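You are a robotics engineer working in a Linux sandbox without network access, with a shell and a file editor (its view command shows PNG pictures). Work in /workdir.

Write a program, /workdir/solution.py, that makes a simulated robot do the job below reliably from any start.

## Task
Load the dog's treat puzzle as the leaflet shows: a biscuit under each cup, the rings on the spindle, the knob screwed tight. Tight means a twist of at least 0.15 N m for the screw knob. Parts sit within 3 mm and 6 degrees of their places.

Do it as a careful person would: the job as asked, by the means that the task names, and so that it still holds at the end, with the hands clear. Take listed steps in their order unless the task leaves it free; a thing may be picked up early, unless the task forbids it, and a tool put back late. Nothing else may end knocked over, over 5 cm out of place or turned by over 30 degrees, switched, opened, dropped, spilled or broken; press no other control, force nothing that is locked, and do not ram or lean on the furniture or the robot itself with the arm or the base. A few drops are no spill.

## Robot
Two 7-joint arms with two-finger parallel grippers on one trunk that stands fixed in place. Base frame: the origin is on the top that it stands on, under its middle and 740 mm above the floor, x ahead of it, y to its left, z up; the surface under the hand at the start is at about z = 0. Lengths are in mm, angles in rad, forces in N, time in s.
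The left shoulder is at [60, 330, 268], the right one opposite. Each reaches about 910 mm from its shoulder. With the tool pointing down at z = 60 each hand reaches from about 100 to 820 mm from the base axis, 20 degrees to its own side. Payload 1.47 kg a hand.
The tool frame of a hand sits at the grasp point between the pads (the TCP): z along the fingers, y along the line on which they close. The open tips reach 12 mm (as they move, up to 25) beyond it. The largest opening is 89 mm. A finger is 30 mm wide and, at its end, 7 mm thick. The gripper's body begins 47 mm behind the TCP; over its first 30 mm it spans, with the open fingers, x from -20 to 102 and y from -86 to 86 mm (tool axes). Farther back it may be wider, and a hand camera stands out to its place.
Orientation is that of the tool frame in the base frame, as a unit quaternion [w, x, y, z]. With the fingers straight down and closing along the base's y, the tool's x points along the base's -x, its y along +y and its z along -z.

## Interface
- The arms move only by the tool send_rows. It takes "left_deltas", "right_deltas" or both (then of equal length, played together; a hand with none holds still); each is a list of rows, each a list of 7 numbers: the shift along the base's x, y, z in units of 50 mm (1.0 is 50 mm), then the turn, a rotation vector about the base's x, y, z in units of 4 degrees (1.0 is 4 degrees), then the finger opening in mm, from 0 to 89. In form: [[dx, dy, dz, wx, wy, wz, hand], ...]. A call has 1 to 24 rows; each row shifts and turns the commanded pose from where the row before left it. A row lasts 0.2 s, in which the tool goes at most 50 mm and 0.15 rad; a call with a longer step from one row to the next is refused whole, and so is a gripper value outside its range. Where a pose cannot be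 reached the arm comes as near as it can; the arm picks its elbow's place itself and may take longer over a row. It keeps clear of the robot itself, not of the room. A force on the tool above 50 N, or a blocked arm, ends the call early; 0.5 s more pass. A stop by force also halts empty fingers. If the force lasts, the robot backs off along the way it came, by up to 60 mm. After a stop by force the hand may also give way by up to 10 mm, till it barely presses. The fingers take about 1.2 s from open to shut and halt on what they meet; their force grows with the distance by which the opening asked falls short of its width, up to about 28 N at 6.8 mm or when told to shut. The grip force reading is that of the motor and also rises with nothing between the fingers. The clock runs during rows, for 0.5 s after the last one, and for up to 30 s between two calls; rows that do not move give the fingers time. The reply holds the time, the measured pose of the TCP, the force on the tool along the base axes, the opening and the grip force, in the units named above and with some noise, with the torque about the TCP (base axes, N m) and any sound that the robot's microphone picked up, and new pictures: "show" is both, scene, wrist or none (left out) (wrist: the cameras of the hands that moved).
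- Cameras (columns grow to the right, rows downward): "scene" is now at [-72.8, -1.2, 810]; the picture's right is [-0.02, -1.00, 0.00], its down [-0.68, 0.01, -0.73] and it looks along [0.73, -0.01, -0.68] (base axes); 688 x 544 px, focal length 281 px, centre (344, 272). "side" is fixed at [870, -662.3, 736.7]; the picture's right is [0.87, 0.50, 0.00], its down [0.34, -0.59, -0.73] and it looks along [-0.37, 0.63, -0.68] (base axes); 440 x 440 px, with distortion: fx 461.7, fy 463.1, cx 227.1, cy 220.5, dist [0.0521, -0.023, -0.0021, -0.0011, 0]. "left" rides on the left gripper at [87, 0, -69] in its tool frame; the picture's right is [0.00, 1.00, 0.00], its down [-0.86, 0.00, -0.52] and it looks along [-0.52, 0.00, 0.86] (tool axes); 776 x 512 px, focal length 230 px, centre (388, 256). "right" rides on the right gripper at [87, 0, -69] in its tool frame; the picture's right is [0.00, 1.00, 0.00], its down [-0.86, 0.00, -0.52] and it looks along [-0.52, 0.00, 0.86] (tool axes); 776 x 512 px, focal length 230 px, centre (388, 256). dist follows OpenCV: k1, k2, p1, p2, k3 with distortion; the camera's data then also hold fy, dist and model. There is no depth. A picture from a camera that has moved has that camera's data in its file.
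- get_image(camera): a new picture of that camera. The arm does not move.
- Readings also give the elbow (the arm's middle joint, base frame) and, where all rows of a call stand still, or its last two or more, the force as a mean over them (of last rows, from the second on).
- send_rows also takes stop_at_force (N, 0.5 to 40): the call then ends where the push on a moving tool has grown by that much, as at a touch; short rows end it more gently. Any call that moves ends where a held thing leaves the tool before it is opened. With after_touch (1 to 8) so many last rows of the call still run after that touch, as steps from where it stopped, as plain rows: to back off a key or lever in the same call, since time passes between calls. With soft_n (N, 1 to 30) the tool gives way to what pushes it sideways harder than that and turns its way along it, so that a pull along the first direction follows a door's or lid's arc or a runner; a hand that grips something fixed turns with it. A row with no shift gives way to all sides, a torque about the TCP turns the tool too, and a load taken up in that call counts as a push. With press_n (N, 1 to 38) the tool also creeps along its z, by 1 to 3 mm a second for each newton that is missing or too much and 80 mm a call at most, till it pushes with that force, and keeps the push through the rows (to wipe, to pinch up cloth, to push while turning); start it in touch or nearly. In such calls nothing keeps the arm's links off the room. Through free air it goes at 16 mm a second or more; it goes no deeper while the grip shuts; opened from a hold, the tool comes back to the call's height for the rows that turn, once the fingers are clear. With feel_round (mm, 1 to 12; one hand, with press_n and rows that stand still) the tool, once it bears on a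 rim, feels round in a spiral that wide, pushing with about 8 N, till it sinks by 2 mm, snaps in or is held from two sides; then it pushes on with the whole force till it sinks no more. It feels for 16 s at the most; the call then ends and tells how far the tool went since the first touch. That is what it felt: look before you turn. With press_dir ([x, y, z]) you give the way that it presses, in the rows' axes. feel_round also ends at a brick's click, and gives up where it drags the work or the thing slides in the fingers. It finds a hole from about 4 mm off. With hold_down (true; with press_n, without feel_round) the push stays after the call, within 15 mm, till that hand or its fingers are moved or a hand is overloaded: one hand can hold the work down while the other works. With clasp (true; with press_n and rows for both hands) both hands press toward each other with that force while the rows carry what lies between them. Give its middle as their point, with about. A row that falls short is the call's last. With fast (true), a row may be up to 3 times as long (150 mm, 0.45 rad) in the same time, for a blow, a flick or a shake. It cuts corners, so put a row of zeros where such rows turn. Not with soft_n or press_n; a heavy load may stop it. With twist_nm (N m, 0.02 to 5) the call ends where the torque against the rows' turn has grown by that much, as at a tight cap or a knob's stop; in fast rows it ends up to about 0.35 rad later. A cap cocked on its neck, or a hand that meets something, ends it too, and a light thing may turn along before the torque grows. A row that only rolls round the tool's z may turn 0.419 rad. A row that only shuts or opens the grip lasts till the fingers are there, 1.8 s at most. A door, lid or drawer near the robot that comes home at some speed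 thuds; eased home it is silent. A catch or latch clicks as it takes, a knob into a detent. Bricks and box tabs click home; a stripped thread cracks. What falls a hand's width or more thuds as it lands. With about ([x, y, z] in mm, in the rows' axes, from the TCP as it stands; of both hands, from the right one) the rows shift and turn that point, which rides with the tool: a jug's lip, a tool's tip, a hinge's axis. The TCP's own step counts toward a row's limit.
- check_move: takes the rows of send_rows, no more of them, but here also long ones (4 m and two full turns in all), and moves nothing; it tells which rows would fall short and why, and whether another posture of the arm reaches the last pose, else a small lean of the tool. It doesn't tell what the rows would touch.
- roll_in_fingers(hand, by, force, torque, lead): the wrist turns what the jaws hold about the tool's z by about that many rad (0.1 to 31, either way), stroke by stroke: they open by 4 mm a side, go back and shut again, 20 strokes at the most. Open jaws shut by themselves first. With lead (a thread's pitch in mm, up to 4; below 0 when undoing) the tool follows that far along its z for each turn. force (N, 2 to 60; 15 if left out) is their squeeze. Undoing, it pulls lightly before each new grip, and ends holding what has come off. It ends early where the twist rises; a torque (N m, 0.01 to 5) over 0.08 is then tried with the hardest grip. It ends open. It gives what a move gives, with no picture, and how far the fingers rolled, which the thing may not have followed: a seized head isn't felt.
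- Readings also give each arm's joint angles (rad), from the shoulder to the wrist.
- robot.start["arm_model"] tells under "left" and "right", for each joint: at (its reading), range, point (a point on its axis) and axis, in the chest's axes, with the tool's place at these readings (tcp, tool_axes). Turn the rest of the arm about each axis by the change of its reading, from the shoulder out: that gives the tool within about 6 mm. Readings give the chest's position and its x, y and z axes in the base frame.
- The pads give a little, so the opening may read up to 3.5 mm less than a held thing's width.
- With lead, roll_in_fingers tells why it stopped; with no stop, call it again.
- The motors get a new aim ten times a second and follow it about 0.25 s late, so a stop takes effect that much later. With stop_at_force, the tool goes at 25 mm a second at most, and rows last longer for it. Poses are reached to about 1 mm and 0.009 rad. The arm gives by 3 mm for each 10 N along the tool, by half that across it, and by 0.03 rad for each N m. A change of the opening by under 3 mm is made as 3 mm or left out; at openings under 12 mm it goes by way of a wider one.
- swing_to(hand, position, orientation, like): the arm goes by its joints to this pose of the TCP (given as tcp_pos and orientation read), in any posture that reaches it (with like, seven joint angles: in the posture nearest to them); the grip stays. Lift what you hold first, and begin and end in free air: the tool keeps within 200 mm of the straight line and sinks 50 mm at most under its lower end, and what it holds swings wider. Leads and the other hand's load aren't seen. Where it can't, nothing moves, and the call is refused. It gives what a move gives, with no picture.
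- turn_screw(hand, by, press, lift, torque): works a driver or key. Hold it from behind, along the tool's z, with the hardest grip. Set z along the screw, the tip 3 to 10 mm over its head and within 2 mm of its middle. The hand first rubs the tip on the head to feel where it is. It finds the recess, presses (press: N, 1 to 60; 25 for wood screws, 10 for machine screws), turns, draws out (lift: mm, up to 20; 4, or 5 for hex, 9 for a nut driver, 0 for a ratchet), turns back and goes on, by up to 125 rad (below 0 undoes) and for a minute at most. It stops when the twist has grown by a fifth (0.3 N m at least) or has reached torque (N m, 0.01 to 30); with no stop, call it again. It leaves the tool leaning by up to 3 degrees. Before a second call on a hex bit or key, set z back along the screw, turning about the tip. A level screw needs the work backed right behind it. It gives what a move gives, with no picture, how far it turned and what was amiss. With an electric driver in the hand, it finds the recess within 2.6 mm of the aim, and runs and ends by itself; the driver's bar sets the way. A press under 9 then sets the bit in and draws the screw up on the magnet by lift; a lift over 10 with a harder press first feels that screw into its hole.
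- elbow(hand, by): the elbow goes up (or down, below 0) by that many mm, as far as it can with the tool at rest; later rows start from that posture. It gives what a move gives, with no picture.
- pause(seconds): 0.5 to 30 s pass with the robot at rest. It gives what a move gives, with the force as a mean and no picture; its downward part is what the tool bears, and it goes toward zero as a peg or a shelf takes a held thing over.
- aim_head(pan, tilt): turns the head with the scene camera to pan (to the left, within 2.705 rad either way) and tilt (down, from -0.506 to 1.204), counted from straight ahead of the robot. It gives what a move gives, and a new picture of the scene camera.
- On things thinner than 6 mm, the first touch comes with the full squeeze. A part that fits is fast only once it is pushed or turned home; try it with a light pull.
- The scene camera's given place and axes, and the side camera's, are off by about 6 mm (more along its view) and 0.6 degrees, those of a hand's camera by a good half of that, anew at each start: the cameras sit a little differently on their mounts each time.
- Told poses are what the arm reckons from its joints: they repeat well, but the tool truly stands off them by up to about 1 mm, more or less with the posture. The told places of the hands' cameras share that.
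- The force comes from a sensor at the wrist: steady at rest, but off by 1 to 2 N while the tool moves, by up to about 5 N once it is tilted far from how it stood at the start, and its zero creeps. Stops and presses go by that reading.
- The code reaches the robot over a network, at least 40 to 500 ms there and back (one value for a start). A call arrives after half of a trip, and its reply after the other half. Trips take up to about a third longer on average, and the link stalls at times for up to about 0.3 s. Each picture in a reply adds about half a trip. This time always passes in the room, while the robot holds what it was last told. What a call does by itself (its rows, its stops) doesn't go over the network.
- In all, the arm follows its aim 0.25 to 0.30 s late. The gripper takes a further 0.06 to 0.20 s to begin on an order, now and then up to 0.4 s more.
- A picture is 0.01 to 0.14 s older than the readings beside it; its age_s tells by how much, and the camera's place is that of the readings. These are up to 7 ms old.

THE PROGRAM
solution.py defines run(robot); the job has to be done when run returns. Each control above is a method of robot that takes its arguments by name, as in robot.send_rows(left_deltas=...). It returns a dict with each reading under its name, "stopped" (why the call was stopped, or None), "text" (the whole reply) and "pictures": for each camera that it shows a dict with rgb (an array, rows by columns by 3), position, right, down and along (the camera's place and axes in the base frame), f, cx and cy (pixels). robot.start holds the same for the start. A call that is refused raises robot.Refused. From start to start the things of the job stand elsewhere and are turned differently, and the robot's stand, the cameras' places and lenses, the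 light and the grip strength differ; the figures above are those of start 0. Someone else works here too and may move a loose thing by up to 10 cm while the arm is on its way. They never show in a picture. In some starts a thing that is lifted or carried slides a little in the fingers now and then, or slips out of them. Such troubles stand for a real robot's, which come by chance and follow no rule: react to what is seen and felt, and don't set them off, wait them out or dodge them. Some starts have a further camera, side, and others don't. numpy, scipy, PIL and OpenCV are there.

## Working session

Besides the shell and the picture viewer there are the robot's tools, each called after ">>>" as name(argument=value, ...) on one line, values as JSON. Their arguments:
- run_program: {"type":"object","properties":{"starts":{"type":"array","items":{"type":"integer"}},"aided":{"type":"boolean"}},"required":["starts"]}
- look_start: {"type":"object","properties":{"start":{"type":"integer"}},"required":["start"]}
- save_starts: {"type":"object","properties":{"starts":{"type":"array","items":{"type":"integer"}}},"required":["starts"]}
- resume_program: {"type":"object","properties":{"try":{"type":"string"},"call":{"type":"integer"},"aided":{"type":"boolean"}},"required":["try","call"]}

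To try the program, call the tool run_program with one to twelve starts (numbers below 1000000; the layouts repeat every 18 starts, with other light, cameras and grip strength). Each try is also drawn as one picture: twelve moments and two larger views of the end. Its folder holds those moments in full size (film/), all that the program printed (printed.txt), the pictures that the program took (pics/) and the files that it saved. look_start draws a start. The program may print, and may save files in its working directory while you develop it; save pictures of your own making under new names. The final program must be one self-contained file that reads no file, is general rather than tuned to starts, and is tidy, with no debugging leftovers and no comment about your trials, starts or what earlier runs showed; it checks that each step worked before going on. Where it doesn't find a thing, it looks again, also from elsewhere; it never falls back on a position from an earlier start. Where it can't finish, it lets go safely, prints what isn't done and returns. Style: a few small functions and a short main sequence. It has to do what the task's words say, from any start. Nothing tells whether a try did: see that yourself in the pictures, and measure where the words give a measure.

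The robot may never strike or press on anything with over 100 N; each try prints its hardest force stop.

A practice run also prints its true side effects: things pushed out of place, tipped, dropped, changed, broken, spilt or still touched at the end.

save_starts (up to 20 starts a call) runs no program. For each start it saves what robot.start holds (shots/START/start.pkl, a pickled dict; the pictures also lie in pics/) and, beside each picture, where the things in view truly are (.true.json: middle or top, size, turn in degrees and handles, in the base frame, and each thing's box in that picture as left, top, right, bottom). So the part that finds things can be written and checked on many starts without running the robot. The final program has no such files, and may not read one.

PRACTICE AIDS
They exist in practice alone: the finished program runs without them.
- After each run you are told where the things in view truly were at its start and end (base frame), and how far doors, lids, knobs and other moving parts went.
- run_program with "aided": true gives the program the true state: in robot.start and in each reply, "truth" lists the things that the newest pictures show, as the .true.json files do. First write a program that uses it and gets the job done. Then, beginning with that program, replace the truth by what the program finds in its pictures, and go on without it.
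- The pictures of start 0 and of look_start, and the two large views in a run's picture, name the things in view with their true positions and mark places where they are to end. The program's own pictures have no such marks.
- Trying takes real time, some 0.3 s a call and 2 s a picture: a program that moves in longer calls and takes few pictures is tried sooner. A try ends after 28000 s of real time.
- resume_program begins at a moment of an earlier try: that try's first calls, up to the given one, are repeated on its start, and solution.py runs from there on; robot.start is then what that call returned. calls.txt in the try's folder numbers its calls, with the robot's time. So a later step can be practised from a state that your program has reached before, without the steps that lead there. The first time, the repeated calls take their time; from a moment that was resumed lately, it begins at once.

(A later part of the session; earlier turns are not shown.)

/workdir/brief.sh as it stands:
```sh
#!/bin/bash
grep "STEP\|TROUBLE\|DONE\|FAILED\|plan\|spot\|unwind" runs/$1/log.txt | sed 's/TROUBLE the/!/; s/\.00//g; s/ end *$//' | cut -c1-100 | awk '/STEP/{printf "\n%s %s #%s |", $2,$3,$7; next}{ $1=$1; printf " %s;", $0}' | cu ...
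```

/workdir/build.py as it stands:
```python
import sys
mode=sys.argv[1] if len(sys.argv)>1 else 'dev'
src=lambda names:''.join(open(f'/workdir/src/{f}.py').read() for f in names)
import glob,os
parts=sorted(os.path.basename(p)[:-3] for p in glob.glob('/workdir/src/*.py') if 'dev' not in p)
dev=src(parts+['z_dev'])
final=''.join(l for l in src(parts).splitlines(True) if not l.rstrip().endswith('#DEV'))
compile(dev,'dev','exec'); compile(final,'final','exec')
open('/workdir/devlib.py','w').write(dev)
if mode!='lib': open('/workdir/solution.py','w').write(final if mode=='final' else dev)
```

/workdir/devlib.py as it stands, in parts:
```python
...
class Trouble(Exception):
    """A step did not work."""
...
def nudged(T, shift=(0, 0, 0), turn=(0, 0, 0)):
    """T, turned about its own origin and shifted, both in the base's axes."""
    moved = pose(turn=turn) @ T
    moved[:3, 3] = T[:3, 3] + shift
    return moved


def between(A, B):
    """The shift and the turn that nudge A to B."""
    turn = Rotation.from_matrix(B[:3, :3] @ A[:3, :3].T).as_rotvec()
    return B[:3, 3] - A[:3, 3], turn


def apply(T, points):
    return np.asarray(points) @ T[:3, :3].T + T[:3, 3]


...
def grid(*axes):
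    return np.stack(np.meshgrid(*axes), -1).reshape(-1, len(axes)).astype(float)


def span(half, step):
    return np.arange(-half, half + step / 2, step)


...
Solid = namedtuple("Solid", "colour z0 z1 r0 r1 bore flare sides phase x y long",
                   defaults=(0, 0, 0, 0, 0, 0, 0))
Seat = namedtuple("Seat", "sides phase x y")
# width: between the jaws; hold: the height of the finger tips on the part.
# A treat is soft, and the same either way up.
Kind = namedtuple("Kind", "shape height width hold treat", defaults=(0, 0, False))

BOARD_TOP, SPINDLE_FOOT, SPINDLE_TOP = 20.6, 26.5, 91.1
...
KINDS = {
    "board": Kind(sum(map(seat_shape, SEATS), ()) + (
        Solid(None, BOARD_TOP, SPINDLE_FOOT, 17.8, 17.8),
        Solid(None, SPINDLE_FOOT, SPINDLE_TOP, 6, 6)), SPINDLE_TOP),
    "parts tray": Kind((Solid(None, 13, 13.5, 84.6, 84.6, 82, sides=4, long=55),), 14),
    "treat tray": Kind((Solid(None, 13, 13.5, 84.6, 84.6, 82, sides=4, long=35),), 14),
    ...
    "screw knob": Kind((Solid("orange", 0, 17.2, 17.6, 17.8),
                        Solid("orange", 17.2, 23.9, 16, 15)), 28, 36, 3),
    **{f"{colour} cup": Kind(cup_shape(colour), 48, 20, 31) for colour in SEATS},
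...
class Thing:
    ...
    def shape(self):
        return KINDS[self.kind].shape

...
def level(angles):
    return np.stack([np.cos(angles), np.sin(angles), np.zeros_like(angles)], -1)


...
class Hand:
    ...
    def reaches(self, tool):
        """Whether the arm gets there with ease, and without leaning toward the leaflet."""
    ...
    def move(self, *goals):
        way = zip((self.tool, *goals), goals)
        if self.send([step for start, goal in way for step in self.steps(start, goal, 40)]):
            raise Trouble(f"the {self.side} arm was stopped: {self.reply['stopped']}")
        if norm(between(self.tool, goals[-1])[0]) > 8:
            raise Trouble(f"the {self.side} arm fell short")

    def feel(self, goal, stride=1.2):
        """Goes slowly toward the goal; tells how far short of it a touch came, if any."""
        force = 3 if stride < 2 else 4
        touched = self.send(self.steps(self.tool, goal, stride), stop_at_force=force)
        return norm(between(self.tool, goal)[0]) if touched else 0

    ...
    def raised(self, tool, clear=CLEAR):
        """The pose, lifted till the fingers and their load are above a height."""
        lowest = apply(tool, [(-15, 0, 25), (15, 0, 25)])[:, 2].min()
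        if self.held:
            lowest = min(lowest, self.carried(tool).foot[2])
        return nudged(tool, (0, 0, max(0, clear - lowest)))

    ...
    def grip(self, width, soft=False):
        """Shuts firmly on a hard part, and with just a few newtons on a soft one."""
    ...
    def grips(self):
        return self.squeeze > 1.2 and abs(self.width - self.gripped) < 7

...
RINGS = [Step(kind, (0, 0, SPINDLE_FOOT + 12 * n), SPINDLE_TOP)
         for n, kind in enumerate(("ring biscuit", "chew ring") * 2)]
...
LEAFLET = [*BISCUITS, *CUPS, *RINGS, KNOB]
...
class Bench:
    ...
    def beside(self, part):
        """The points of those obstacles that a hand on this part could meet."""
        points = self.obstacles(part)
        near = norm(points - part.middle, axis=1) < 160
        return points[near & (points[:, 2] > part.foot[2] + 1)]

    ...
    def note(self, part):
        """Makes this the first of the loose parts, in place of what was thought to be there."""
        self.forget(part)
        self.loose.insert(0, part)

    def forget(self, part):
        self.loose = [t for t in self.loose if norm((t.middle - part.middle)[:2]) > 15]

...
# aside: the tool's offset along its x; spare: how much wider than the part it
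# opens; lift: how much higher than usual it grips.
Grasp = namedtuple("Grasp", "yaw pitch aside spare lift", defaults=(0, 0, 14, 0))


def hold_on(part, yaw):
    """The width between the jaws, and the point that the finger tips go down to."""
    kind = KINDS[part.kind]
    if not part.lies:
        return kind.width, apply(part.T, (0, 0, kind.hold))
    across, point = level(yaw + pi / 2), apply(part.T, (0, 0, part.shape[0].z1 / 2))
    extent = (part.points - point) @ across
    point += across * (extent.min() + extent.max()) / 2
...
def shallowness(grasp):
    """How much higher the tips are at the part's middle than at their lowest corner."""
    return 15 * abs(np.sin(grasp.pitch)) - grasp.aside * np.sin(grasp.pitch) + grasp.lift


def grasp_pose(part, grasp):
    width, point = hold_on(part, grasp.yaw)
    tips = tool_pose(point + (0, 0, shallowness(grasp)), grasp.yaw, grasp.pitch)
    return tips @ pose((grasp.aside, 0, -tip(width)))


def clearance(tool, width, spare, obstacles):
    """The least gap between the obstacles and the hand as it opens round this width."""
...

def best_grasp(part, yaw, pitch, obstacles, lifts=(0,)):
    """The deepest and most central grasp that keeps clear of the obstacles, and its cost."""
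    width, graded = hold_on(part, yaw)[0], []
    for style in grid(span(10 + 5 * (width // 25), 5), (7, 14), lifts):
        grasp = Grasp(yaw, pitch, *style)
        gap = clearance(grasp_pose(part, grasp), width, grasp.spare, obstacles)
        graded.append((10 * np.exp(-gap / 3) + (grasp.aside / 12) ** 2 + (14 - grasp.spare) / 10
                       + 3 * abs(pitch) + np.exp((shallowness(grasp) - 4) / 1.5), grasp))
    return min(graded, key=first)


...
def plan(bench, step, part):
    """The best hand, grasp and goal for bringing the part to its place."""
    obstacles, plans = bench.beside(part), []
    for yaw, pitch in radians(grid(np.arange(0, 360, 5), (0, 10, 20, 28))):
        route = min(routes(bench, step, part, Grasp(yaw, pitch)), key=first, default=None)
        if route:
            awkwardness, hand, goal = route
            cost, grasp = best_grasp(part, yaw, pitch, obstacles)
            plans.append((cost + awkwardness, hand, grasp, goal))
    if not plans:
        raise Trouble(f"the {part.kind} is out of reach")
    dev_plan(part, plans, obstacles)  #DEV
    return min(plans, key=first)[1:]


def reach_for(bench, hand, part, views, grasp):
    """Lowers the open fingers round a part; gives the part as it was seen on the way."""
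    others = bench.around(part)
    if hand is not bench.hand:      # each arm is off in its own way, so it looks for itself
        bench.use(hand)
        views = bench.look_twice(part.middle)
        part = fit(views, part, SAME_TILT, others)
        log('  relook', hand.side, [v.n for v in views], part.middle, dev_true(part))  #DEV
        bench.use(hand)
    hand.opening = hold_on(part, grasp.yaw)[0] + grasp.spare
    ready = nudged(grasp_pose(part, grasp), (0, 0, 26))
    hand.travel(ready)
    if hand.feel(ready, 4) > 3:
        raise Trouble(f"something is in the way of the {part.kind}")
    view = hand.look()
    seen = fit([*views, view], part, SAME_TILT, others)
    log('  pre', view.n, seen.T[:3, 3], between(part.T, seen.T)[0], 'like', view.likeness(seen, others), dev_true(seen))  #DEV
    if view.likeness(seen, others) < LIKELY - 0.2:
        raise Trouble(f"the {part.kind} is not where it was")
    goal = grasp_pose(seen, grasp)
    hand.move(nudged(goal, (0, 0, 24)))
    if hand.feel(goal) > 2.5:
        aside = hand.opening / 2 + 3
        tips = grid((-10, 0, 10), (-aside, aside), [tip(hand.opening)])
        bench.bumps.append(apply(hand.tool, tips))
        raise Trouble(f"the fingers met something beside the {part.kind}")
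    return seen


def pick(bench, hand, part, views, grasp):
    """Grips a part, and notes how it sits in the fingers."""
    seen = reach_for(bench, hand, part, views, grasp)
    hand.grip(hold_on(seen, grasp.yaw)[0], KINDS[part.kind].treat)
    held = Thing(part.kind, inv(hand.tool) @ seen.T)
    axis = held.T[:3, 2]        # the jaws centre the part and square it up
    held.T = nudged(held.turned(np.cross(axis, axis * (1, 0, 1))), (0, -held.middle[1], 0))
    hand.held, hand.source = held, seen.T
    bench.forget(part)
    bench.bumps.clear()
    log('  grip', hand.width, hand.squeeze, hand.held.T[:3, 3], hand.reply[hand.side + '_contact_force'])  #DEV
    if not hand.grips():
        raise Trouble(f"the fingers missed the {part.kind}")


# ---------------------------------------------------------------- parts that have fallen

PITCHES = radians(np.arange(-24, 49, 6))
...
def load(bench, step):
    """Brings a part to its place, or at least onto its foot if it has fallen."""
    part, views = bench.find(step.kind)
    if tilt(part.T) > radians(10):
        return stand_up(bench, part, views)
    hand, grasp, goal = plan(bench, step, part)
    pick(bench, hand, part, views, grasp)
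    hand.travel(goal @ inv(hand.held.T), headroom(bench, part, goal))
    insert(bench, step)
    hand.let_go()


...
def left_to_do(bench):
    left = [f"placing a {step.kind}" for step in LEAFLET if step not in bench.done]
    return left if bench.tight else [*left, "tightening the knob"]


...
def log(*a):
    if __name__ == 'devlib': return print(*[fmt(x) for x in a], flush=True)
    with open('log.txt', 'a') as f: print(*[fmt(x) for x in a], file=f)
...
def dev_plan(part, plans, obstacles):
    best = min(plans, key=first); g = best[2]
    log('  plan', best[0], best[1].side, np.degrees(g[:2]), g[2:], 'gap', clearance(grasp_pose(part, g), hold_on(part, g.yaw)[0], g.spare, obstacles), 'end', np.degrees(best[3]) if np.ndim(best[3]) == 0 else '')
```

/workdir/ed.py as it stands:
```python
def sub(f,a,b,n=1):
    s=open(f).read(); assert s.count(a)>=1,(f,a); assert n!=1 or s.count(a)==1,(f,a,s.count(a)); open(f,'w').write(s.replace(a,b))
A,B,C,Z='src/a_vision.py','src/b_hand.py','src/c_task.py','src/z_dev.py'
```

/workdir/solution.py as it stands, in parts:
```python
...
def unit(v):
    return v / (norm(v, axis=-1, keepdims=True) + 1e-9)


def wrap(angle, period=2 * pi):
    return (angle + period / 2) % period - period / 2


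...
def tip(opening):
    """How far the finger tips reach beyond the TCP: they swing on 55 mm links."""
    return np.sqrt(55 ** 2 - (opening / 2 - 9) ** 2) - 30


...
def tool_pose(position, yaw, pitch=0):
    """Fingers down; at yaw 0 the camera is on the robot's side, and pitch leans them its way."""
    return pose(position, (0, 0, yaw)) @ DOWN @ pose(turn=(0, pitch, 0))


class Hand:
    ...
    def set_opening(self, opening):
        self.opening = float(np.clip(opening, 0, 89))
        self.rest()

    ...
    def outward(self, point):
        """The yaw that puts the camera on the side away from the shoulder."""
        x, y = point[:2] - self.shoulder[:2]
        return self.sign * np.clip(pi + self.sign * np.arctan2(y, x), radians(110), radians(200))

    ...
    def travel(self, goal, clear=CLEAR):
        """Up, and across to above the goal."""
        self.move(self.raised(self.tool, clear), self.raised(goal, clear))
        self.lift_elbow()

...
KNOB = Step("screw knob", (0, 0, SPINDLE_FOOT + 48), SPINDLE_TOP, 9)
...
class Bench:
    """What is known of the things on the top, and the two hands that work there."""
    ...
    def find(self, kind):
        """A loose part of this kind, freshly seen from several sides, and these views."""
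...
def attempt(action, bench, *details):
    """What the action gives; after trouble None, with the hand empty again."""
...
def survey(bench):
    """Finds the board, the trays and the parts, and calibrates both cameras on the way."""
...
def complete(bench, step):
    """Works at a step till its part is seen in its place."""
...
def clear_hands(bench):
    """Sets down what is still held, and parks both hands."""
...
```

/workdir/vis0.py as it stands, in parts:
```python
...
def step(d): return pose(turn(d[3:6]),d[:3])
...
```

```bash
cd /workdir && cp -r src src_old3 && grep -n "hold_on\|best_grasp\|clearance(" src/*.py && python3 - <<'E'
from ed import *
sub(A,'''# width: between the jaws; hold: the height of the finger tips on the part.
# A treat is soft, and the same either way up.
Kind = namedtuple("Kind", "shape height width hold treat", defaults=(0, 0, False))
''','''# width: between the jaws; hold: the height of the finger tips on the part; leeway: how
# much higher they may be. A treat is soft, and the same either way up.
Kind = namedtuple("Kind", "shape height width hold treat leeway", defaults=(0, 0, False, 4))
''')
sub(A,'''Solid("orange", 17.2, 23.9, 16, 15)), 28, 36, 3),''','''Solid("orange", 17.2, 23.9, 16, 15)), 28, 36, 3, leeway=9),''')
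sub(C,'''# opens; lift: how much higher than usual it grips.
Grasp = namedtuple("Grasp", "yaw pitch aside spare lift", defaults=(0, 0, 14, 0))


def hold_on(part, yaw):
    """The width between the jaws, and the point that the finger tips go down to."""
    kind = KINDS[part.kind]
    if not part.lies:
        return kind.width, apply(part.T, (0, 0, kind.hold))
    across, point = level(yaw + pi / 2), apply(part.T, (0, 0, part.shape[0].z1 / 2))
    extent''','''# opens; lift: how much higher than usual it grips; wall: 1 or -1 to straddle a
# ring's wall on that side, with one finger in its hole.
Grasp = namedtuple("Grasp", "yaw pitch aside spare lift wall", defaults=(0, 0, 14, 0, 0))


def hold_on(part, grasp):
    """The width between the jaws, and the point that the finger tips go down to."""
    kind, body, across = KINDS[part.kind], part.shape[0], level(grasp.yaw + pi / 2)
    point = apply(part.T, (0, 0, kind.hold))
    if grasp.wall:
        return body.r0 - body.bore, point + grasp.wall * across * (body.r0 + body.bore) / 2
    if not part.lies:
        return kind.width, point
    point = apply(part.T, (0, 0, body.z1 / 2))
    extent''')
sub(C,"width, point = hold_on(part, grasp.yaw)","width, point = hold_on(part, grasp)")
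sub(C,'''def best_grasp(part, yaw, pitch, obstacles, lifts=(0,)):
    """The deepest and most central grasp that keeps clear of the obstacles, and its cost."""
    width, graded = hold_on(part, yaw)[0], []
    for style in grid(span(10 + 5 * (width // 25), 5), (7, 14), lifts):
        grasp = Grasp(yaw, pitch, *style)
        gap = clearance(grasp_pose(part, grasp), width, grasp.spare, obstacles)
        graded.append((10 * np.exp(-gap / 3) + (grasp.aside / 12) ** 2 + (14 - grasp.spare) / 10
                       + 3 * abs(pitch) + np.exp((shallowness(grasp) - 4) / 1.5), grasp))
    return min(graded, key=first)
''','''def room_for(part, grasp, obstacles):
    return clearance(grasp_pose(part, grasp), hold_on(part, grasp)[0], grasp.spare, obstacles)


def best_grasp(part, yaw, pitch, obstacles, lifts):
    """The deepest and most central grasp that keeps clear of the obstacles, and its cost."""
    width, graded = hold_on(part, Grasp(yaw))[0], []
    for style in grid(span(10 + 5 * (width // 25), 5), (7, 14), lifts):
        grasp = Grasp(yaw, pitch, *style)
        cramped = 10 * np.exp(-room_for(part, grasp, obstacles) / 3) + (14 - grasp.spare) / 10
        shallow = np.exp((shallowness(grasp) - KINDS[part.kind].leeway) / 1.5)
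        graded.append((cramped + shallow + (grasp.aside / 12) ** 2 + 3 * abs(pitch), grasp))
    return min(graded, key=first)
''')
sub(C,"cost, grasp = best_grasp(part, yaw, pitch, obstacles)\n","cost, grasp = best_grasp(part, yaw, pitch, obstacles, (0, KINDS[part.kind].leeway))\n")
sub(C,"hand.opening = hold_on(part, grasp.yaw)[0] + grasp.spare","hand.opening = hold_on(part, grasp)[0] + grasp.spare")
sub(C,"hand.grip(hold_on(seen, grasp.yaw)[0]","hand.grip(hold_on(seen, grasp)[0]")
sub(Z,"clearance(grasp_pose(part, g), hold_on(part, g.yaw)[0], g.spare, obstacles)","room_for(part, g, obstacles)")
sub(C,'''# ---------------------------------------------------------------- parts that have fallen
''','''# ---------------------------------------------------------------- rings that are hemmed in

def plan_pull(bench, ring):
    """The hand, the hooking grasp and the shift that give a ring the most room."""
    obstacles, plans = bench.beside(ring), []
    for yaw, wall in grid(radians(np.arange(0, 360, 10)), (1, -1)):
        grasp = Grasp(yaw, radians(28), 12.3, 2 * ring.shape[0].bore - 7, 6.5, wall)
        shift = 24 * wall * level(yaw + pi / 2)
        way = [Thing(ring.kind, nudged(ring.T, share * shift)) for share in (0, 0.5, 1)]
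        rooms = [min(norm((obstacles - at.middle)[:, :2], axis=1).min(), 45) for at in way]
        cramped = 30 * np.exp(-min(room_for(at, grasp, obstacles) for at in way) / 3)
        plans += [(cramped - sum(rooms) + (hand is not bench.hand), hand, grasp, shift)
                  for hand in bench.hands if all(hand.reaches(grasp_pose(at, grasp)) for at in way)]
    if not plans:
        raise Trouble(f"the {ring.kind} is out of reach")
    dev_plan(ring, plans, obstacles)  #DEV
    return min(plans, key=first)[1:]


def pull_free(bench, ring, views):
    """Hooks a finger's corner into a ring's hole, and slides the ring into the open."""
    hand, grasp, shift = plan_pull(bench, ring)
    seen = reach_for(bench, hand, ring, views, grasp)
    log('  hooked', between(hand.tool, grasp_pose(seen, grasp))[0], hand.reply[hand.side + '_contact_force'], hand.width, 'shift', shift)  #DEV
    hand.feel(nudged(hand.tool, shift))
    log('  pulled', hand.tool[:3, 3], hand.reply[hand.side + '_contact_force'])  #DEV
    hand.move(nudged(hand.tool, -shift / 16), hand.raised(hand.tool))
    bench.forget(ring)
    bench.note(Thing(ring.kind, nudged(seen.T, shift)))
    bench.bumps.clear()


# ---------------------------------------------------------------- parts that have fallen
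''')
sub(C,'''    """Brings a part to its place, or at least onto its foot if it has fallen."""''','''    """Brings a part to its place, or at least upright and into the open."""''')
sub(C,'''    hand, grasp, goal = plan(bench, step, part)
    pick(''','''    hand, grasp, goal = plan(bench, step, part)
    if step in RINGS and room_for(part, grasp, bench.beside(part)) < 3:
        return pull_free(bench, part, views)
    pick(''')
sub(C,'''    left = [f"placing a {step.kind}" for step in LEAFLET if step not in bench.done]
''','''    missing = Counter(step.kind for step in LEAFLET if step not in bench.done)
    left = [f"placing {count} x {kind}" for kind, count in missing.items()]
''')
E
grep -h "plan " runs/0[12]*/log.txt runs/03*/log.txt | awk '{for(i=1;i<=NF;i++) if($i=="gap") print int($(i+1))}' | sort -n | uniq -c | head -14; grep -B3 "plan .* gap \(-[0-9]*\|[0-3]\)\." runs/02[3-8]*/log.txt | grep -v "tray\|^--" | cut -c1-170 | tail -30; cat mkh.py | head -40
```

```text
src/c_task.py:256:def hold_on(part, yaw):
src/c_task.py:274:    width, point = hold_on(part, grasp.yaw)
src/c_task.py:279:def clearance(tool, width, spare, obstacles):
src/c_task.py:290:def best_grasp(part, yaw, pitch, obstacles, lifts=(0,)):
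src/c_task.py:292:    width, graded = hold_on(part, yaw)[0], []
src/c_task.py:295:        gap = clearance(grasp_pose(part, grasp), width, grasp.spare, obstacles)
src/c_task.py:325:            cost, grasp = best_grasp(part, yaw, pitch, obstacles)
src/c_task.py:342:    hand.opening = hold_on(part, grasp.yaw)[0] + grasp.spare
src/c_task.py:365:    hand.grip(hold_on(seen, grasp.yaw)[0], KINDS[part.kind].treat)
src/c_task.py:391:        cost, grasp = best_grasp(part, yaw, pitch, obstacles, (0, 3, 6))
src/c_task.py:414:                room = min(room, clearance(goal, hand.gripped, 14, obstacles))
src/z_dev.py:33:    log('  plan', best[0], best[1].side, np.degrees(g[:2]), g[2:], 'gap', clearance(grasp_pose(part, g), hold_on(part, g.yaw)[0], g.spare, obstacles), 'end', np.degrees(best[3]) if np.ndim(best[3]) == 0 else '')
      1 -9
      7 -5
      4 -2
      7 -1
     26 0
      4 1
      2 2
     10 3
      6 4
      8 5
     20 6
     10 7
      6 8
     19 9
runs/023_start27/log.txt-STEP chew ring (0 0 38.50) 0 t 492.80 j1 (0.32 0.78)
runs/023_start27/log.txt-   locate (v81 v82) chew ring [455.11 162.03 8.32] moved [-0.42 0.56 -0.94] tilt 2.45 like 0.78 TRUE [0.89 0.97 1.68] tilt 0
runs/023_start27/log.txt:  plan 8.06 left [230.00 0.00] (15.00 7.00 0.00) gap 1.94 end 
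import sys,subprocess
subprocess.run(['python3','build.py'])
s=open('solution.py').read().replace('print(f"Trying again, as {trouble}.")','pass')
open('solution.py','w').write(s+f'\nMODE={sys.argv[1]!r}\nSTEPS={sys.argv[2]}\nVICTIMS={sys.argv[3] if len(sys.argv)>3 else sys.argv[2]}\n'+open('harness.py').read())
```

```bash
cd /workdir && cat > harness3.py <<'E'

def shove(bench, kind):
    """Pushes the part of this kind that is nearest to a tray's corner into that corner."""
    r = KINDS[kind].width / 2
    best = []
    for tray in bench.trays:
        L = 82 + tray.shape[0].long
        for c in apply(tray.T, grid((L - r, r - L), (82 - r, r - 82), [0])):
            best += [(norm((c - p.middle)[:2]), c, p) for p in bench.loose if p.kind == kind]
    d, c, p = min(best, key=first)
    bench.note(p)
    if d < 4: return
    p, views = bench.find(kind)
    hand = bench.hand
    way = unit((c - p.middle) * (1, 1, 0))
    yaw = np.arctan2(way[1], way[0]) + pi / 2
    yaw = min((yaw, yaw + pi), key=lambda y: abs(wrap(y - hand.outward(p.middle))))
    hand.set_opening(0)
    start = tool_pose((*(p.middle - way * (r + 12))[:2], 7 + tip(0)), yaw)
    hand.travel(start); hand.feel(start, 4)
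    hand.feel(tool_pose((*(c - way * (r + 6.5))[:2], 7 + tip(0)), yaw))
    hand.move(nudged(hand.tool, -3 * way), hand.raised(hand.tool))
    hand.set_opening(50)
    bench.forget(p); bench.note(Thing(kind, nudged(p.T, (c - p.middle) * (1, 1, 0))))
    log('SHOVED', kind, c)


def run(robot):
    bench = Bench(robot)
    survey(bench)
    try:
        for step in (*RINGS, KNOB):
            attempt(shove, bench, step.kind)
            complete(bench, step)
    except Trouble as t:
        print('stopped', t)
    clear_hands(bench)
E
python3 build.py && cat harness3.py >> solution.py && python3 -c "import solution"
```

```text
(no output)
```

>>> run_program(starts=[207,29,12], aided=true)

```text
start 207: the program ran to its end; ended at 613 s after 270 calls; force stops 0; side effects: none; picture: runs/033_start207/film.png
truly, at the start (base frame, mm): puzzle board middle [473.0, -93.0, 46.0], turned 171.0 degrees; marrow biscuit middle [532.0, -428.0, 14.0], turned 93.0 degrees; red puzzle cup middle [426.0, 89.0, 24.0], turned 172.0 degrees; marrow biscuit middle [529.0, -378.0, 14.0], turned 93.0 degrees; yellow puzzle cup middle [467.0, 241.0, 28.0], turned 114.0 degrees; marrow biscuit middle [526.0, -329.0, 14.0], turned 93.0 degrees; green puzzle cup middle [462.0, 306.0, 28.0], turned 79.0 degrees; marrow biscuit middle [523.0, -279.0, 14.0], turned 93.0 degrees; blue puzzle cup middle [455.0, 369.0, 28.0], turned 119.0 degrees; ring biscuit middle [458.0, -398.0, 10.0], turned 93.0 degrees; chew ring middle [456.0, 163.0, 10.0], turned 8.0 degrees; ring biscuit middle [453.0, -318.0, 10.0], turned 93.0 degrees; chew ring middle [541.0, 273.0, 10.0], turned 94.0 degrees; screw knob middle [535.0, 359.0, 18.0], turned 94.0 degrees; parts tray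 middle [504.0, 277.0, 7.0], turned 94.0 degrees; treat tray middle [487.0, -356.0, 7.0], turned 93.0 degrees
truly, at the end (base frame, mm): puzzle board middle [473.0, -93.0, 46.0], turned 171.0 degrees; marrow biscuit middle [532.0, -427.0, 14.0], turned 93.0 degrees; red puzzle cup middle [426.0, 89.0, 24.0], turned 172.0 degrees; marrow biscuit middle [529.0, -377.0, 14.0], turned 93.0 degrees; yellow puzzle cup middle [467.0, 241.0, 28.0], turned 114.0 degrees; marrow biscuit middle [527.0, -328.0, 14.0], turned 93.0 degrees; green puzzle cup middle [462.0, 306.0, 28.0], turned 79.0 degrees; marrow biscuit middle [524.0, -278.0, 14.0], turned 93.0 degrees; blue puzzle cup middle [456.0, 369.0, 28.0], turned 119.0 degrees; ring biscuit middle [474.0, -92.0, 33.0], turned 128.0 degrees; chew ring middle [473.0, -93.0, 45.0], turned -93.0 degrees; ring biscuit middle [473.0, -93.0, 57.0], turned -179.0 degrees; chew ring middle [473.0, -93.0, 69.0], turned 55.0 degrees; screw knob middle [473.0, -93.0, 99.0], turned 40.0 degrees; treat tray middle [488.0, -354.0, 7.0], turned 93.0 degrees; parts tray middle [505.0, 277.0, 7.0], turned 94.0 degrees

start 29: the program crashed; ended at 467 s after 189 calls; force stops 0; side effects: none; picture: runs/033_start29/film.png
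truly, at the start (base frame, mm): puzzle board middle [488.0, -106.0, 46.0], turned 83.0 degrees; marrow biscuit middle [585.0, -482.0, 14.0], turned 94.0 degrees; red puzzle cup middle [501.0, 127.0, 28.0], turned 91.0 degrees; marrow biscuit middle [582.0, -432.0, 14.0], turned 94.0 degrees; yellow puzzle cup middle [499.0, 192.0, 28.0], turned 111.0 degrees; marrow biscuit middle [578.0, -382.0, 14.0], turned 94.0 degrees; green puzzle cup middle [498.0, 257.0, 28.0], turned 76.0 degrees; marrow biscuit middle [575.0, -332.0, 14.0], turned 94.0 degrees; blue puzzle cup middle [494.0, 321.0, 28.0], turned 116.0 degrees; ring biscuit middle [511.0, -452.0, 10.0], turned 94.0 degrees; chew ring middle [592.0, 130.0, 10.0], turned 15.0 degrees; ring biscuit middle [505.0, -372.0, 10.0], turned 94.0 degrees; chew ring middle [574.0, 221.0, 10.0], turned 91.0 degrees; screw knob middle [572.0, 307.0, 18.0], turned 91.0 degrees; leaflet middle [269.0, -126.0, 133.0], turned 89.0 degrees; parts tray middle [538.0, 226.0, 7.0], turned 91.0 degrees
truly, at the end (base frame, mm): puzzle board middle [488.0, -106.0, 46.0], turned 83.0 degrees; marrow biscuit middle [585.0, -484.0, 14.0], turned 95.0 degrees; red puzzle cup middle [501.0, 127.0, 28.0], turned 91.0 degrees; marrow biscuit middle [581.0, -435.0, 14.0], turned 95.0 degrees; yellow puzzle cup middle [499.0, 192.0, 28.0], turned 111.0 degrees; marrow biscuit middle [577.0, -385.0, 14.0], turned 95.0 degrees; green puzzle cup middle [498.0, 257.0, 28.0], turned 76.0 degrees; marrow biscuit middle [573.0, -335.0, 14.0], turned 95.0 degrees; blue puzzle cup middle [494.0, 321.0, 28.0], turned 116.0 degrees; ring biscuit middle [485.0, -512.0, 10.0], turned 80.0 degrees; chew ring middle [487.0, -105.0, 45.0], turned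 2.0 degrees; ring biscuit middle [486.0, -105.0, 33.0], turned 86.0 degrees; chew ring middle [575.0, 221.0, 10.0], turned 91.0 degrees; screw knob middle [572.0, 307.0, 18.0], turned 91.0 degrees; leaflet middle [269.0, -126.0, 133.0], turned 89.0 degrees; treat tray middle [538.0, -414.0, 7.0], turned 95.0 degrees
Trying again, as the ring biscuit has slipped out.
Traceback (most recent call last):
  File "solution.py", line 1533, in run
    attempt(shove, bench, step.kind)
    ~~~~~~~^^^^^^^^^^^^^^^^^^^^^^^^^
  File "solution.py", line 1345, in attempt
    return action(bench, *details)
  File "solution.py", line 1510, in shove
    d, c, p = min(best, key=first)
              ~~~^^^^^^^^^^^^^^^^^
ValueError: min() iterable argument is empty

start 12: the program ran to its end; ended at 590 s after 267 calls; force stops 0; side effects: none; picture: runs/033_start12/film.png
truly, at the start (base frame, mm): puzzle board middle [543.0, -84.0, 46.0], turned 21.0 degrees; marrow biscuit middle [593.0, -481.0, 14.0], turned 79.0 degrees; red puzzle cup middle [511.0, 125.0, 28.0], turned 91.0 degrees; marrow biscuit middle [603.0, -432.0, 14.0], turned 79.0 degrees; yellow puzzle cup middle [510.0, 190.0, 28.0], turned 111.0 degrees; marrow biscuit middle [612.0, -383.0, 14.0], turned 79.0 degrees; green puzzle cup middle [510.0, 255.0, 28.0], turned 76.0 degrees; marrow biscuit middle [622.0, -334.0, 14.0], turned 79.0 degrees; blue puzzle cup middle [507.0, 319.0, 28.0], turned 116.0 degrees; ring biscuit middle [529.0, -433.0, 10.0], turned 79.0 degrees; chew ring middle [587.0, 136.0, 10.0], turned 91.0 degrees; ring biscuit middle [544.0, -355.0, 10.0], turned 79.0 degrees; chew ring middle [586.0, 218.0, 10.0], turned 91.0 degrees; screw knob middle [585.0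, 304.0, 18.0], turned 91.0 degrees; leaflet middle [253.0, -143.0, 133.0], turned 91.0 degrees; parts tray middle [550.0, 223.0, 7.0], turned 91.0 degrees
truly, at the end (base frame, mm): puzzle board middle [542.0, -84.0, 46.0], turned 21.0 degrees; marrow biscuit middle [593.0, -481.0, 14.0], turned 79.0 degrees; red puzzle cup middle [512.0, 124.0, 28.0], turned 91.0 degrees; marrow biscuit middle [603.0, -432.0, 14.0], turned 79.0 degrees; yellow puzzle cup middle [511.0, 189.0, 28.0], turned 111.0 degrees; marrow biscuit middle [612.0, -383.0, 14.0], turned 79.0 degrees; green puzzle cup middle [510.0, 254.0, 28.0], turned 76.0 degrees; marrow biscuit middle [622.0, -334.0, 14.0], turned 79.0 degrees; blue puzzle cup middle [507.0, 318.0, 28.0], turned 116.0 degrees; ring biscuit middle [543.0, -84.0, 33.0], turned 116.0 degrees; chew ring middle [542.0, -85.0, 45.0], turned 95.0 degrees; ring biscuit middle [544.0, -84.0, 57.0], turned 168.0 degrees; chew ring middle [543.0, -85.0, 69.0], turned 52.0 degrees; screw knob middle [542.0, -84.0, 99.0], turned 54.0 degrees; treat tray middle [568.0, -400.0, 7.0], turned 79.0 degrees; parts tray middle [550.0, 223.0, 7.0], turned 91.0 degrees
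```

```bash
cd /workdir && for s in 207 29 12; do echo == $s; grep "STEP\|TROUBLE\|plan\|hooked\|pulled\|SHOVED\|locate.*moved \[[^]]*[1-9][0-9]\.\|TRUTH" runs/033_start$s/log.txt | sed 's/\.00//g' | cut -c1-150; done
```

```text
== 207
SHOVED ring biscuit [431.41 -455.06 0]
STEP ring biscuit (0 0 26.50) 0 t 98 j1 (0.10 -0.02)
  plan 0.13 right [180 0] (0 14 0 0) gap 16.17 end 
STEP chew ring (0 0 38.50) 0 t 173.70 j1 (0.10 0.35)
  plan 8.88 left [230 0] (15 7 0 0) gap 1.51 end 
  plan -98.86 left [130 28] (12.30 6.20 6.50 -1) gap 12.94 end 
  hooked [-0.40 -0.14 0.46] (-0.10 0.70 0.10) 24 shift [18.39 15.43 -0]
  pulled [471.87 175.84 41.28] (-0.40 0.80 -0.20)
STEP chew ring (0 0 38.50) 1 t 219.50 j1 (0.77 -0.04)
   locate (v33 v34) chew ring [458.52 164.06 9.38] moved [-15.57 -12.89 -0.05] tilt 0.46 like 0.84 TRUE [-0.52 0.94 0.62] tilt 0
  plan 5.29 left [230 0] (15 7 0 0) gap 4.19 end 
SHOVED ring biscuit [421.36 -264.02 0]
STEP ring biscuit (0 0 50.50) 0 t 320.20 j1 (0.08 0.12)
  plan 7.19 right [125 0] (15 7 0 0) gap 2.42 end 
  plan -91.29 right [220 28] (12.30 10.20 6.50 1) gap 12.04 end 
  hooked [-0.74 -0.34 0.59] (0 -0.40 0.50) 22.30 shift [15.43 -18.39 0]
  pulled [438.76 -279.43 40.43] (-0.10 -0.70 0.10)
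STEP ring biscuit (0 0 50.50) 1 t 359.90 j1 (0.08 0.40)
   locate (v49 v50) ring biscuit [428.85 -266.35 9.37] moved [-12.52 14.93 -0.19] tilt 0.49 like 0.83 TRUE [0.15 0.35 0.63] tilt 0
  plan 5.11 right [135 0] (15 7 0 0) gap 4.15 end 
SHOVED chew ring [569.80 167.88 0]
STEP chew ring (0 0 62.50) 0 t 444.90 j1 (0.20 -0.07)
  plan 0.11 left [175 0] (0 14 0 0) gap 16.73 end 
SHOVED screw knob [560.24 399.17 0]
STEP screw knob (0 0 74.50) 0 t 539.80 j1 (0.08 -0.07)
   locate (v74 v75) screw knob [543.41 382.83 28.14] moved [-16.83 -16.35 10.47] tilt 67.43 like 0.11 TRUE [-6.41 -20.83 -10.14] tilt 0
   locate (v74 v75 v76 v77) screw knob [543.19 383.27 27.81] moved [-17.06 -15.91 10.14] tilt 69.45 like 0.08 TRUE [-6.19 -21.27 -9.81] tilt 0
  plan 0.03 left [185 0] (0 14 0 0) gap 17.32 end 
== 29
SHOVED ring biscuit [485.85 -508.72 0]
STEP ring biscuit (0 0 26.50) 0 t 114.40 j1 (0.11 -0.15)
  plan 14.61 right [135 28] (15 14 4 0) gap -0.15 end 
  plan -87.12 right [140 28] (12.30 10.20 6.50 -1) gap 11.27 end 
  hooked [-0.46 -0.13 0.36] (-0.50 1.20 0.20) 22.80 shift [15.43 18.39 -0]
  pulled [494.45 -500.98 40.75] (-0.50 1.50 0)
STEP ring biscuit (0 0 26.50) 1 t 155.90 j1 (0.11 0.34)
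   locate (v20 v21) ring biscuit [484.90 -514.18 10.74] moved [-14.25 -17.38 0.49] tilt 179.49 like 0.77 TRUE [0.10 -0.82 -0.74] tilt 0
  plan 40.86 right [265.69 48] (15 14 6 0) gap -0.54 end -24
TROUBLE the ring biscuit has slipped out [624.41 -222.91 158.91]
   TRUTH ring biscuit (485 -512 10) 80 0
   TRUTH ring biscuit (504 -375 10) 95 0
STEP ring biscuit (0 0 26.50) 2 t 220.40 j1 (0.11 0.73)
   locate (v33 v34) ring biscuit [502.92 -375 8.76] moved [-15.42 -11.33 -15.94] tilt 29.46 like 0.64 TRUE [1.08 0 1.24] tilt 0
  plan 0.07 right [174.46 0] (0 14 0 0) gap 26.86 end 29.46
STEP ring biscuit (0 0 26.50) 3 t 306.20 j1 (0.11 0.79)
  plan 0.43 right [185 0] (0 14 0 0) gap 10.04 end 
SHOVED chew ring [598.22 113.14 0]
STEP chew ring (0 0 38.50) 0 t 405.60 j1 (0.45 0.43)
   locate (v51 v52) chew ring [591.49 126.32 9.01] moved [-6.73 13.18 -0.17] tilt 0.80 like 0.74 TRUE [1.51 1.68 0.99] tilt 0
  plan 3.03 left [145 0] (-10 7 0 0) gap 5.59 end 
== 12
SHOVED ring biscuit [491.20 -481.90 0]
STEP ring biscuit (0 0 26.50) 0 t 95.90 j1 (0.12 0.06)
  plan 0.09 right [170 0] (0 14 0 0) gap 18.40 end 
SHOVED chew ring [609.68 112.81 0]
STEP chew ring (0 0 38.50) 0 t 200.70 j1 (0.49 0.01)
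   locate (v28 v29) chew ring [592.02 131.96 9.58] moved [-17.65 19.16 -0.16] tilt 0.07 like 0.84 TRUE [-1.02 -0.96 0.42] tilt 0
  plan 1.21 left [135 0] (-10 14 0 0) gap 9.71 end 
SHOVED ring biscuit [527.14 -293.42 0]
STEP ring biscuit (0 0 50.50) 0 t 295.60 j1 (0.08 0.10)
  plan 8.53 right [125 0] (15 7 0 0) gap 1.59 end 
  plan -88.85 right [220 28] (12.30 10.20 6.50 1) gap 12.44 end 
  hooked [-0.35 -0.14 0.31] (-0.20 0.10 0.50) 22 shift [15.43 -18.39 0]
  pulled [550.57 -325.81 41.44] (-0.30 0 0.60)
STEP ring biscuit (0 0 50.50) 1 t 338.20 j1 (0.08 0.50)
  plan 2.09 right [130 0] (10 14 0 0) gap 6.68 end 
SHOVED chew ring [610.65 112.62 0]
STEP chew ring (0 0 62.50) 0 t 420.50 j1 (0.28 0.07)
  plan 0.10 left [175 0] (0 14 0 0) gap 17.87 end 
SHOVED screw knob [614.26 343.55 0]
STEP screw knob (0 0 74.50) 0 t 514.70 j1 (0.10 0.07)
   locate (v69 v70) screw knob [602.94 320.86 34.93] moved [-11.32 -22.69 17.45] tilt 90.05 like 0.21 TRUE [-11.94 -11.86 -16.93] tilt 0
   locate (v69 v70 v71 v72) screw knob [593.46 324.25 28.57] moved [-20.80 -19.31 11.09] tilt 85.12 like 0.18 TRUE [-2.46 -15.25 -10.57] tilt 0
  plan 0.08 left [180 0] (0 14 0 0) gap 14.80 end 
```

```bash
cd /workdir && for s in 207 29 12; do echo == $s; grep -B1 -A2 "hooked" runs/033_start$s/log.txt | cut -c1-200;  grep -B2 "SHOVED" runs/033_start$s/log.txt | cut -c1-200; done
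```

```text
== 207
  pre v28 [455.70 161.52 3.42] [0.02 0.07 0.00] like 0.71 TRUE [0.30 1.48 0.58] tilt 0
  hooked [-0.40 -0.14 0.46] (-0.10 0.70 0.10) 24.00 shift [18.39 15.43 -0.00]
   stop stopped in row 7 (left hand): the force on the tool changed by as much as was asked; the c [471.87 175.84 41.28] (-0.40 0.80 -0.20)
  pulled [471.87 175.84 41.28] (-0.40 0.80 -0.20)
--
  pre v44 [425.95 -262.90 3.56] [0.01 0.10 -0.00] like 0.62 TRUE [1.05 0.89 0.44] tilt 0
  hooked [-0.74 -0.34 0.59] (0.00 -0.40 0.50) 22.30 shift [15.43 -18.39 0.00]
   stop stopped in row 8 (right hand): the force on the tool changed by as much as was asked; the  [438.76 -279.43 40.43] (-0.10 -0.70 0.10)
  pulled [438.76 -279.43 40.43] (-0.10 -0.70 0.10)
   tray v11 treat tray [487.30 -356.70 0.00] 0.00 0.97
   stop stopped in row 1 (right hand): the force on the tool changed by as much as was asked; the  [471.22 -368.10 32.67] (0.20 0.20 0.50)
SHOVED ring biscuit [431.41 -455.06 0.00]
--
   tray v40 treat tray [487.30 -356.70 0.00] 0.00 0.99
   stop stopped in row 5 (right hand): the force on the tool changed by as much as was asked; the  [469.55 -347.32 33.03] (-0.10 -0.70 1.00)
SHOVED ring biscuit [421.36 -264.02 0.00]
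--
   tray v57 parts tray [504.70 276.70 0.00] 0.00 0.84
   stop stopped in row 3 (left hand): the force on the tool changed by as much as was asked; the c [531.72 306.10 32.40] (0.40 0.40 0.30)
SHOVED chew ring [569.80 167.88 0.00]
--
   stop stopped in row 5 (left hand): the force on the tool changed by as much as was asked; the c [520.09 332.87 38.39] (0.50 0.20 0.60)
   stop stopped in row 4 (left hand): the force on the tool changed by as much as was asked; the c [519.89 333.97 38.09] (0.00 0.50 -0.10)
SHOVED screw knob [560.24 399.17 0.00]
== 29
  pre v15 [483.72 -515.19 4.25] [0.16 -0.08 0.20] like 0.74 TRUE [0.28 -0.81 -0.25] tilt 0
  hooked [-0.46 -0.13 0.36] (-0.50 1.20 0.20) 22.80 shift [15.43 18.39 -0.00]
   stop stopped in row 5 (right hand): the force on the tool changed by as much as was asked; the  [494.45 -500.98 40.75] (-0.50 1.50 0.00)
  pulled [494.45 -500.98 40.75] (-0.50 1.50 0.00)
   locate (v11 v12) ring biscuit [510.60 -450.88 10.19] moved [0.44 0.31 0.62] tilt 0.49 like 0.84 TRUE [0.40 -1.12 -0.19] tilt 0
   tray v11 treat tray [539.30 -408.70 0.00] 0.00 0.95
SHOVED ring biscuit [485.85 -508.72 0.00]
--
   tray v49 parts tray [537.20 224.00 0.00] 0.50 0.73
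   stop stopped in row 8 (left hand): the force on the tool changed by as much as was asked; the c [576.91 154.17 32.71] (-0.40 -0.10 0.20)
SHOVED chew ring [598.22 113.14 0.00]
== 12
  pre v39 [527.05 -295.67 4.30] [0.02 0.04 0.00] like 0.74 TRUE [-0.05 -0.33 -0.30] tilt 0
  hooked [-0.35 -0.14 0.31] (-0.20 0.10 0.50) 22.00 shift [15.43 -18.39 0.00]
  pulled [550.57 -325.81 41.44] (-0.30 0.00 0.60)
   board v40 [542.84 -83.95 0.12] [0.01 -0.06 0.02] like 0.71
   tray v11 treat tray [568.70 -399.30 0.00] 0.00 0.99
   stop stopped in row 4 (right hand): the force on the tool changed by as much as was asked; the  [548.72 -408.56 32.24] (-0.30 -0.50 0.00)
SHOVED ring biscuit [491.20 -481.90 0.00]
--
   tray v26 parts tray [551.30 224.00 0.00] 0.00 0.85
   stop stopped in row 10 (left hand): the force on the tool changed by as much as was asked; the  [570.77 156.74 32.99] (0.30 0.30 0.00)
SHOVED chew ring [609.68 112.81 0.00]
--
   locate (v35 v36) ring biscuit [545.11 -354.37 10.08] moved [0.30 -0.32 0.69] tilt 0.85 like 0.80 TRUE [-1.11 -0.63 -0.08] tilt 0
   tray v35 treat tray [568.70 -399.30 0.00] 0.00 1.00
SHOVED ring biscuit [527.14 -293.42 0.00]
--
   tray v51 parts tray [551.30 224.00 0.00] 0.00 0.83
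   stop stopped in row 3 (left hand): the force on the tool changed by as much as was asked; the c [579.79 253.12 32.40] (0.00 0.40 0.50)
SHOVED chew ring [610.65 112.62 0.00]
--
   stop stopped in row 5 (left hand): the force on the tool changed by as much as was asked; the c [569.85 278.95 37.46] (-0.30 0.40 -0.10)
   stop stopped in row 7 (left hand): the force on the tool changed by as much as was asked; the c [573.25 284.25 37.66] (-0.10 0.20 -0.10)
SHOVED screw knob [614.26 343.55 0.00]
```

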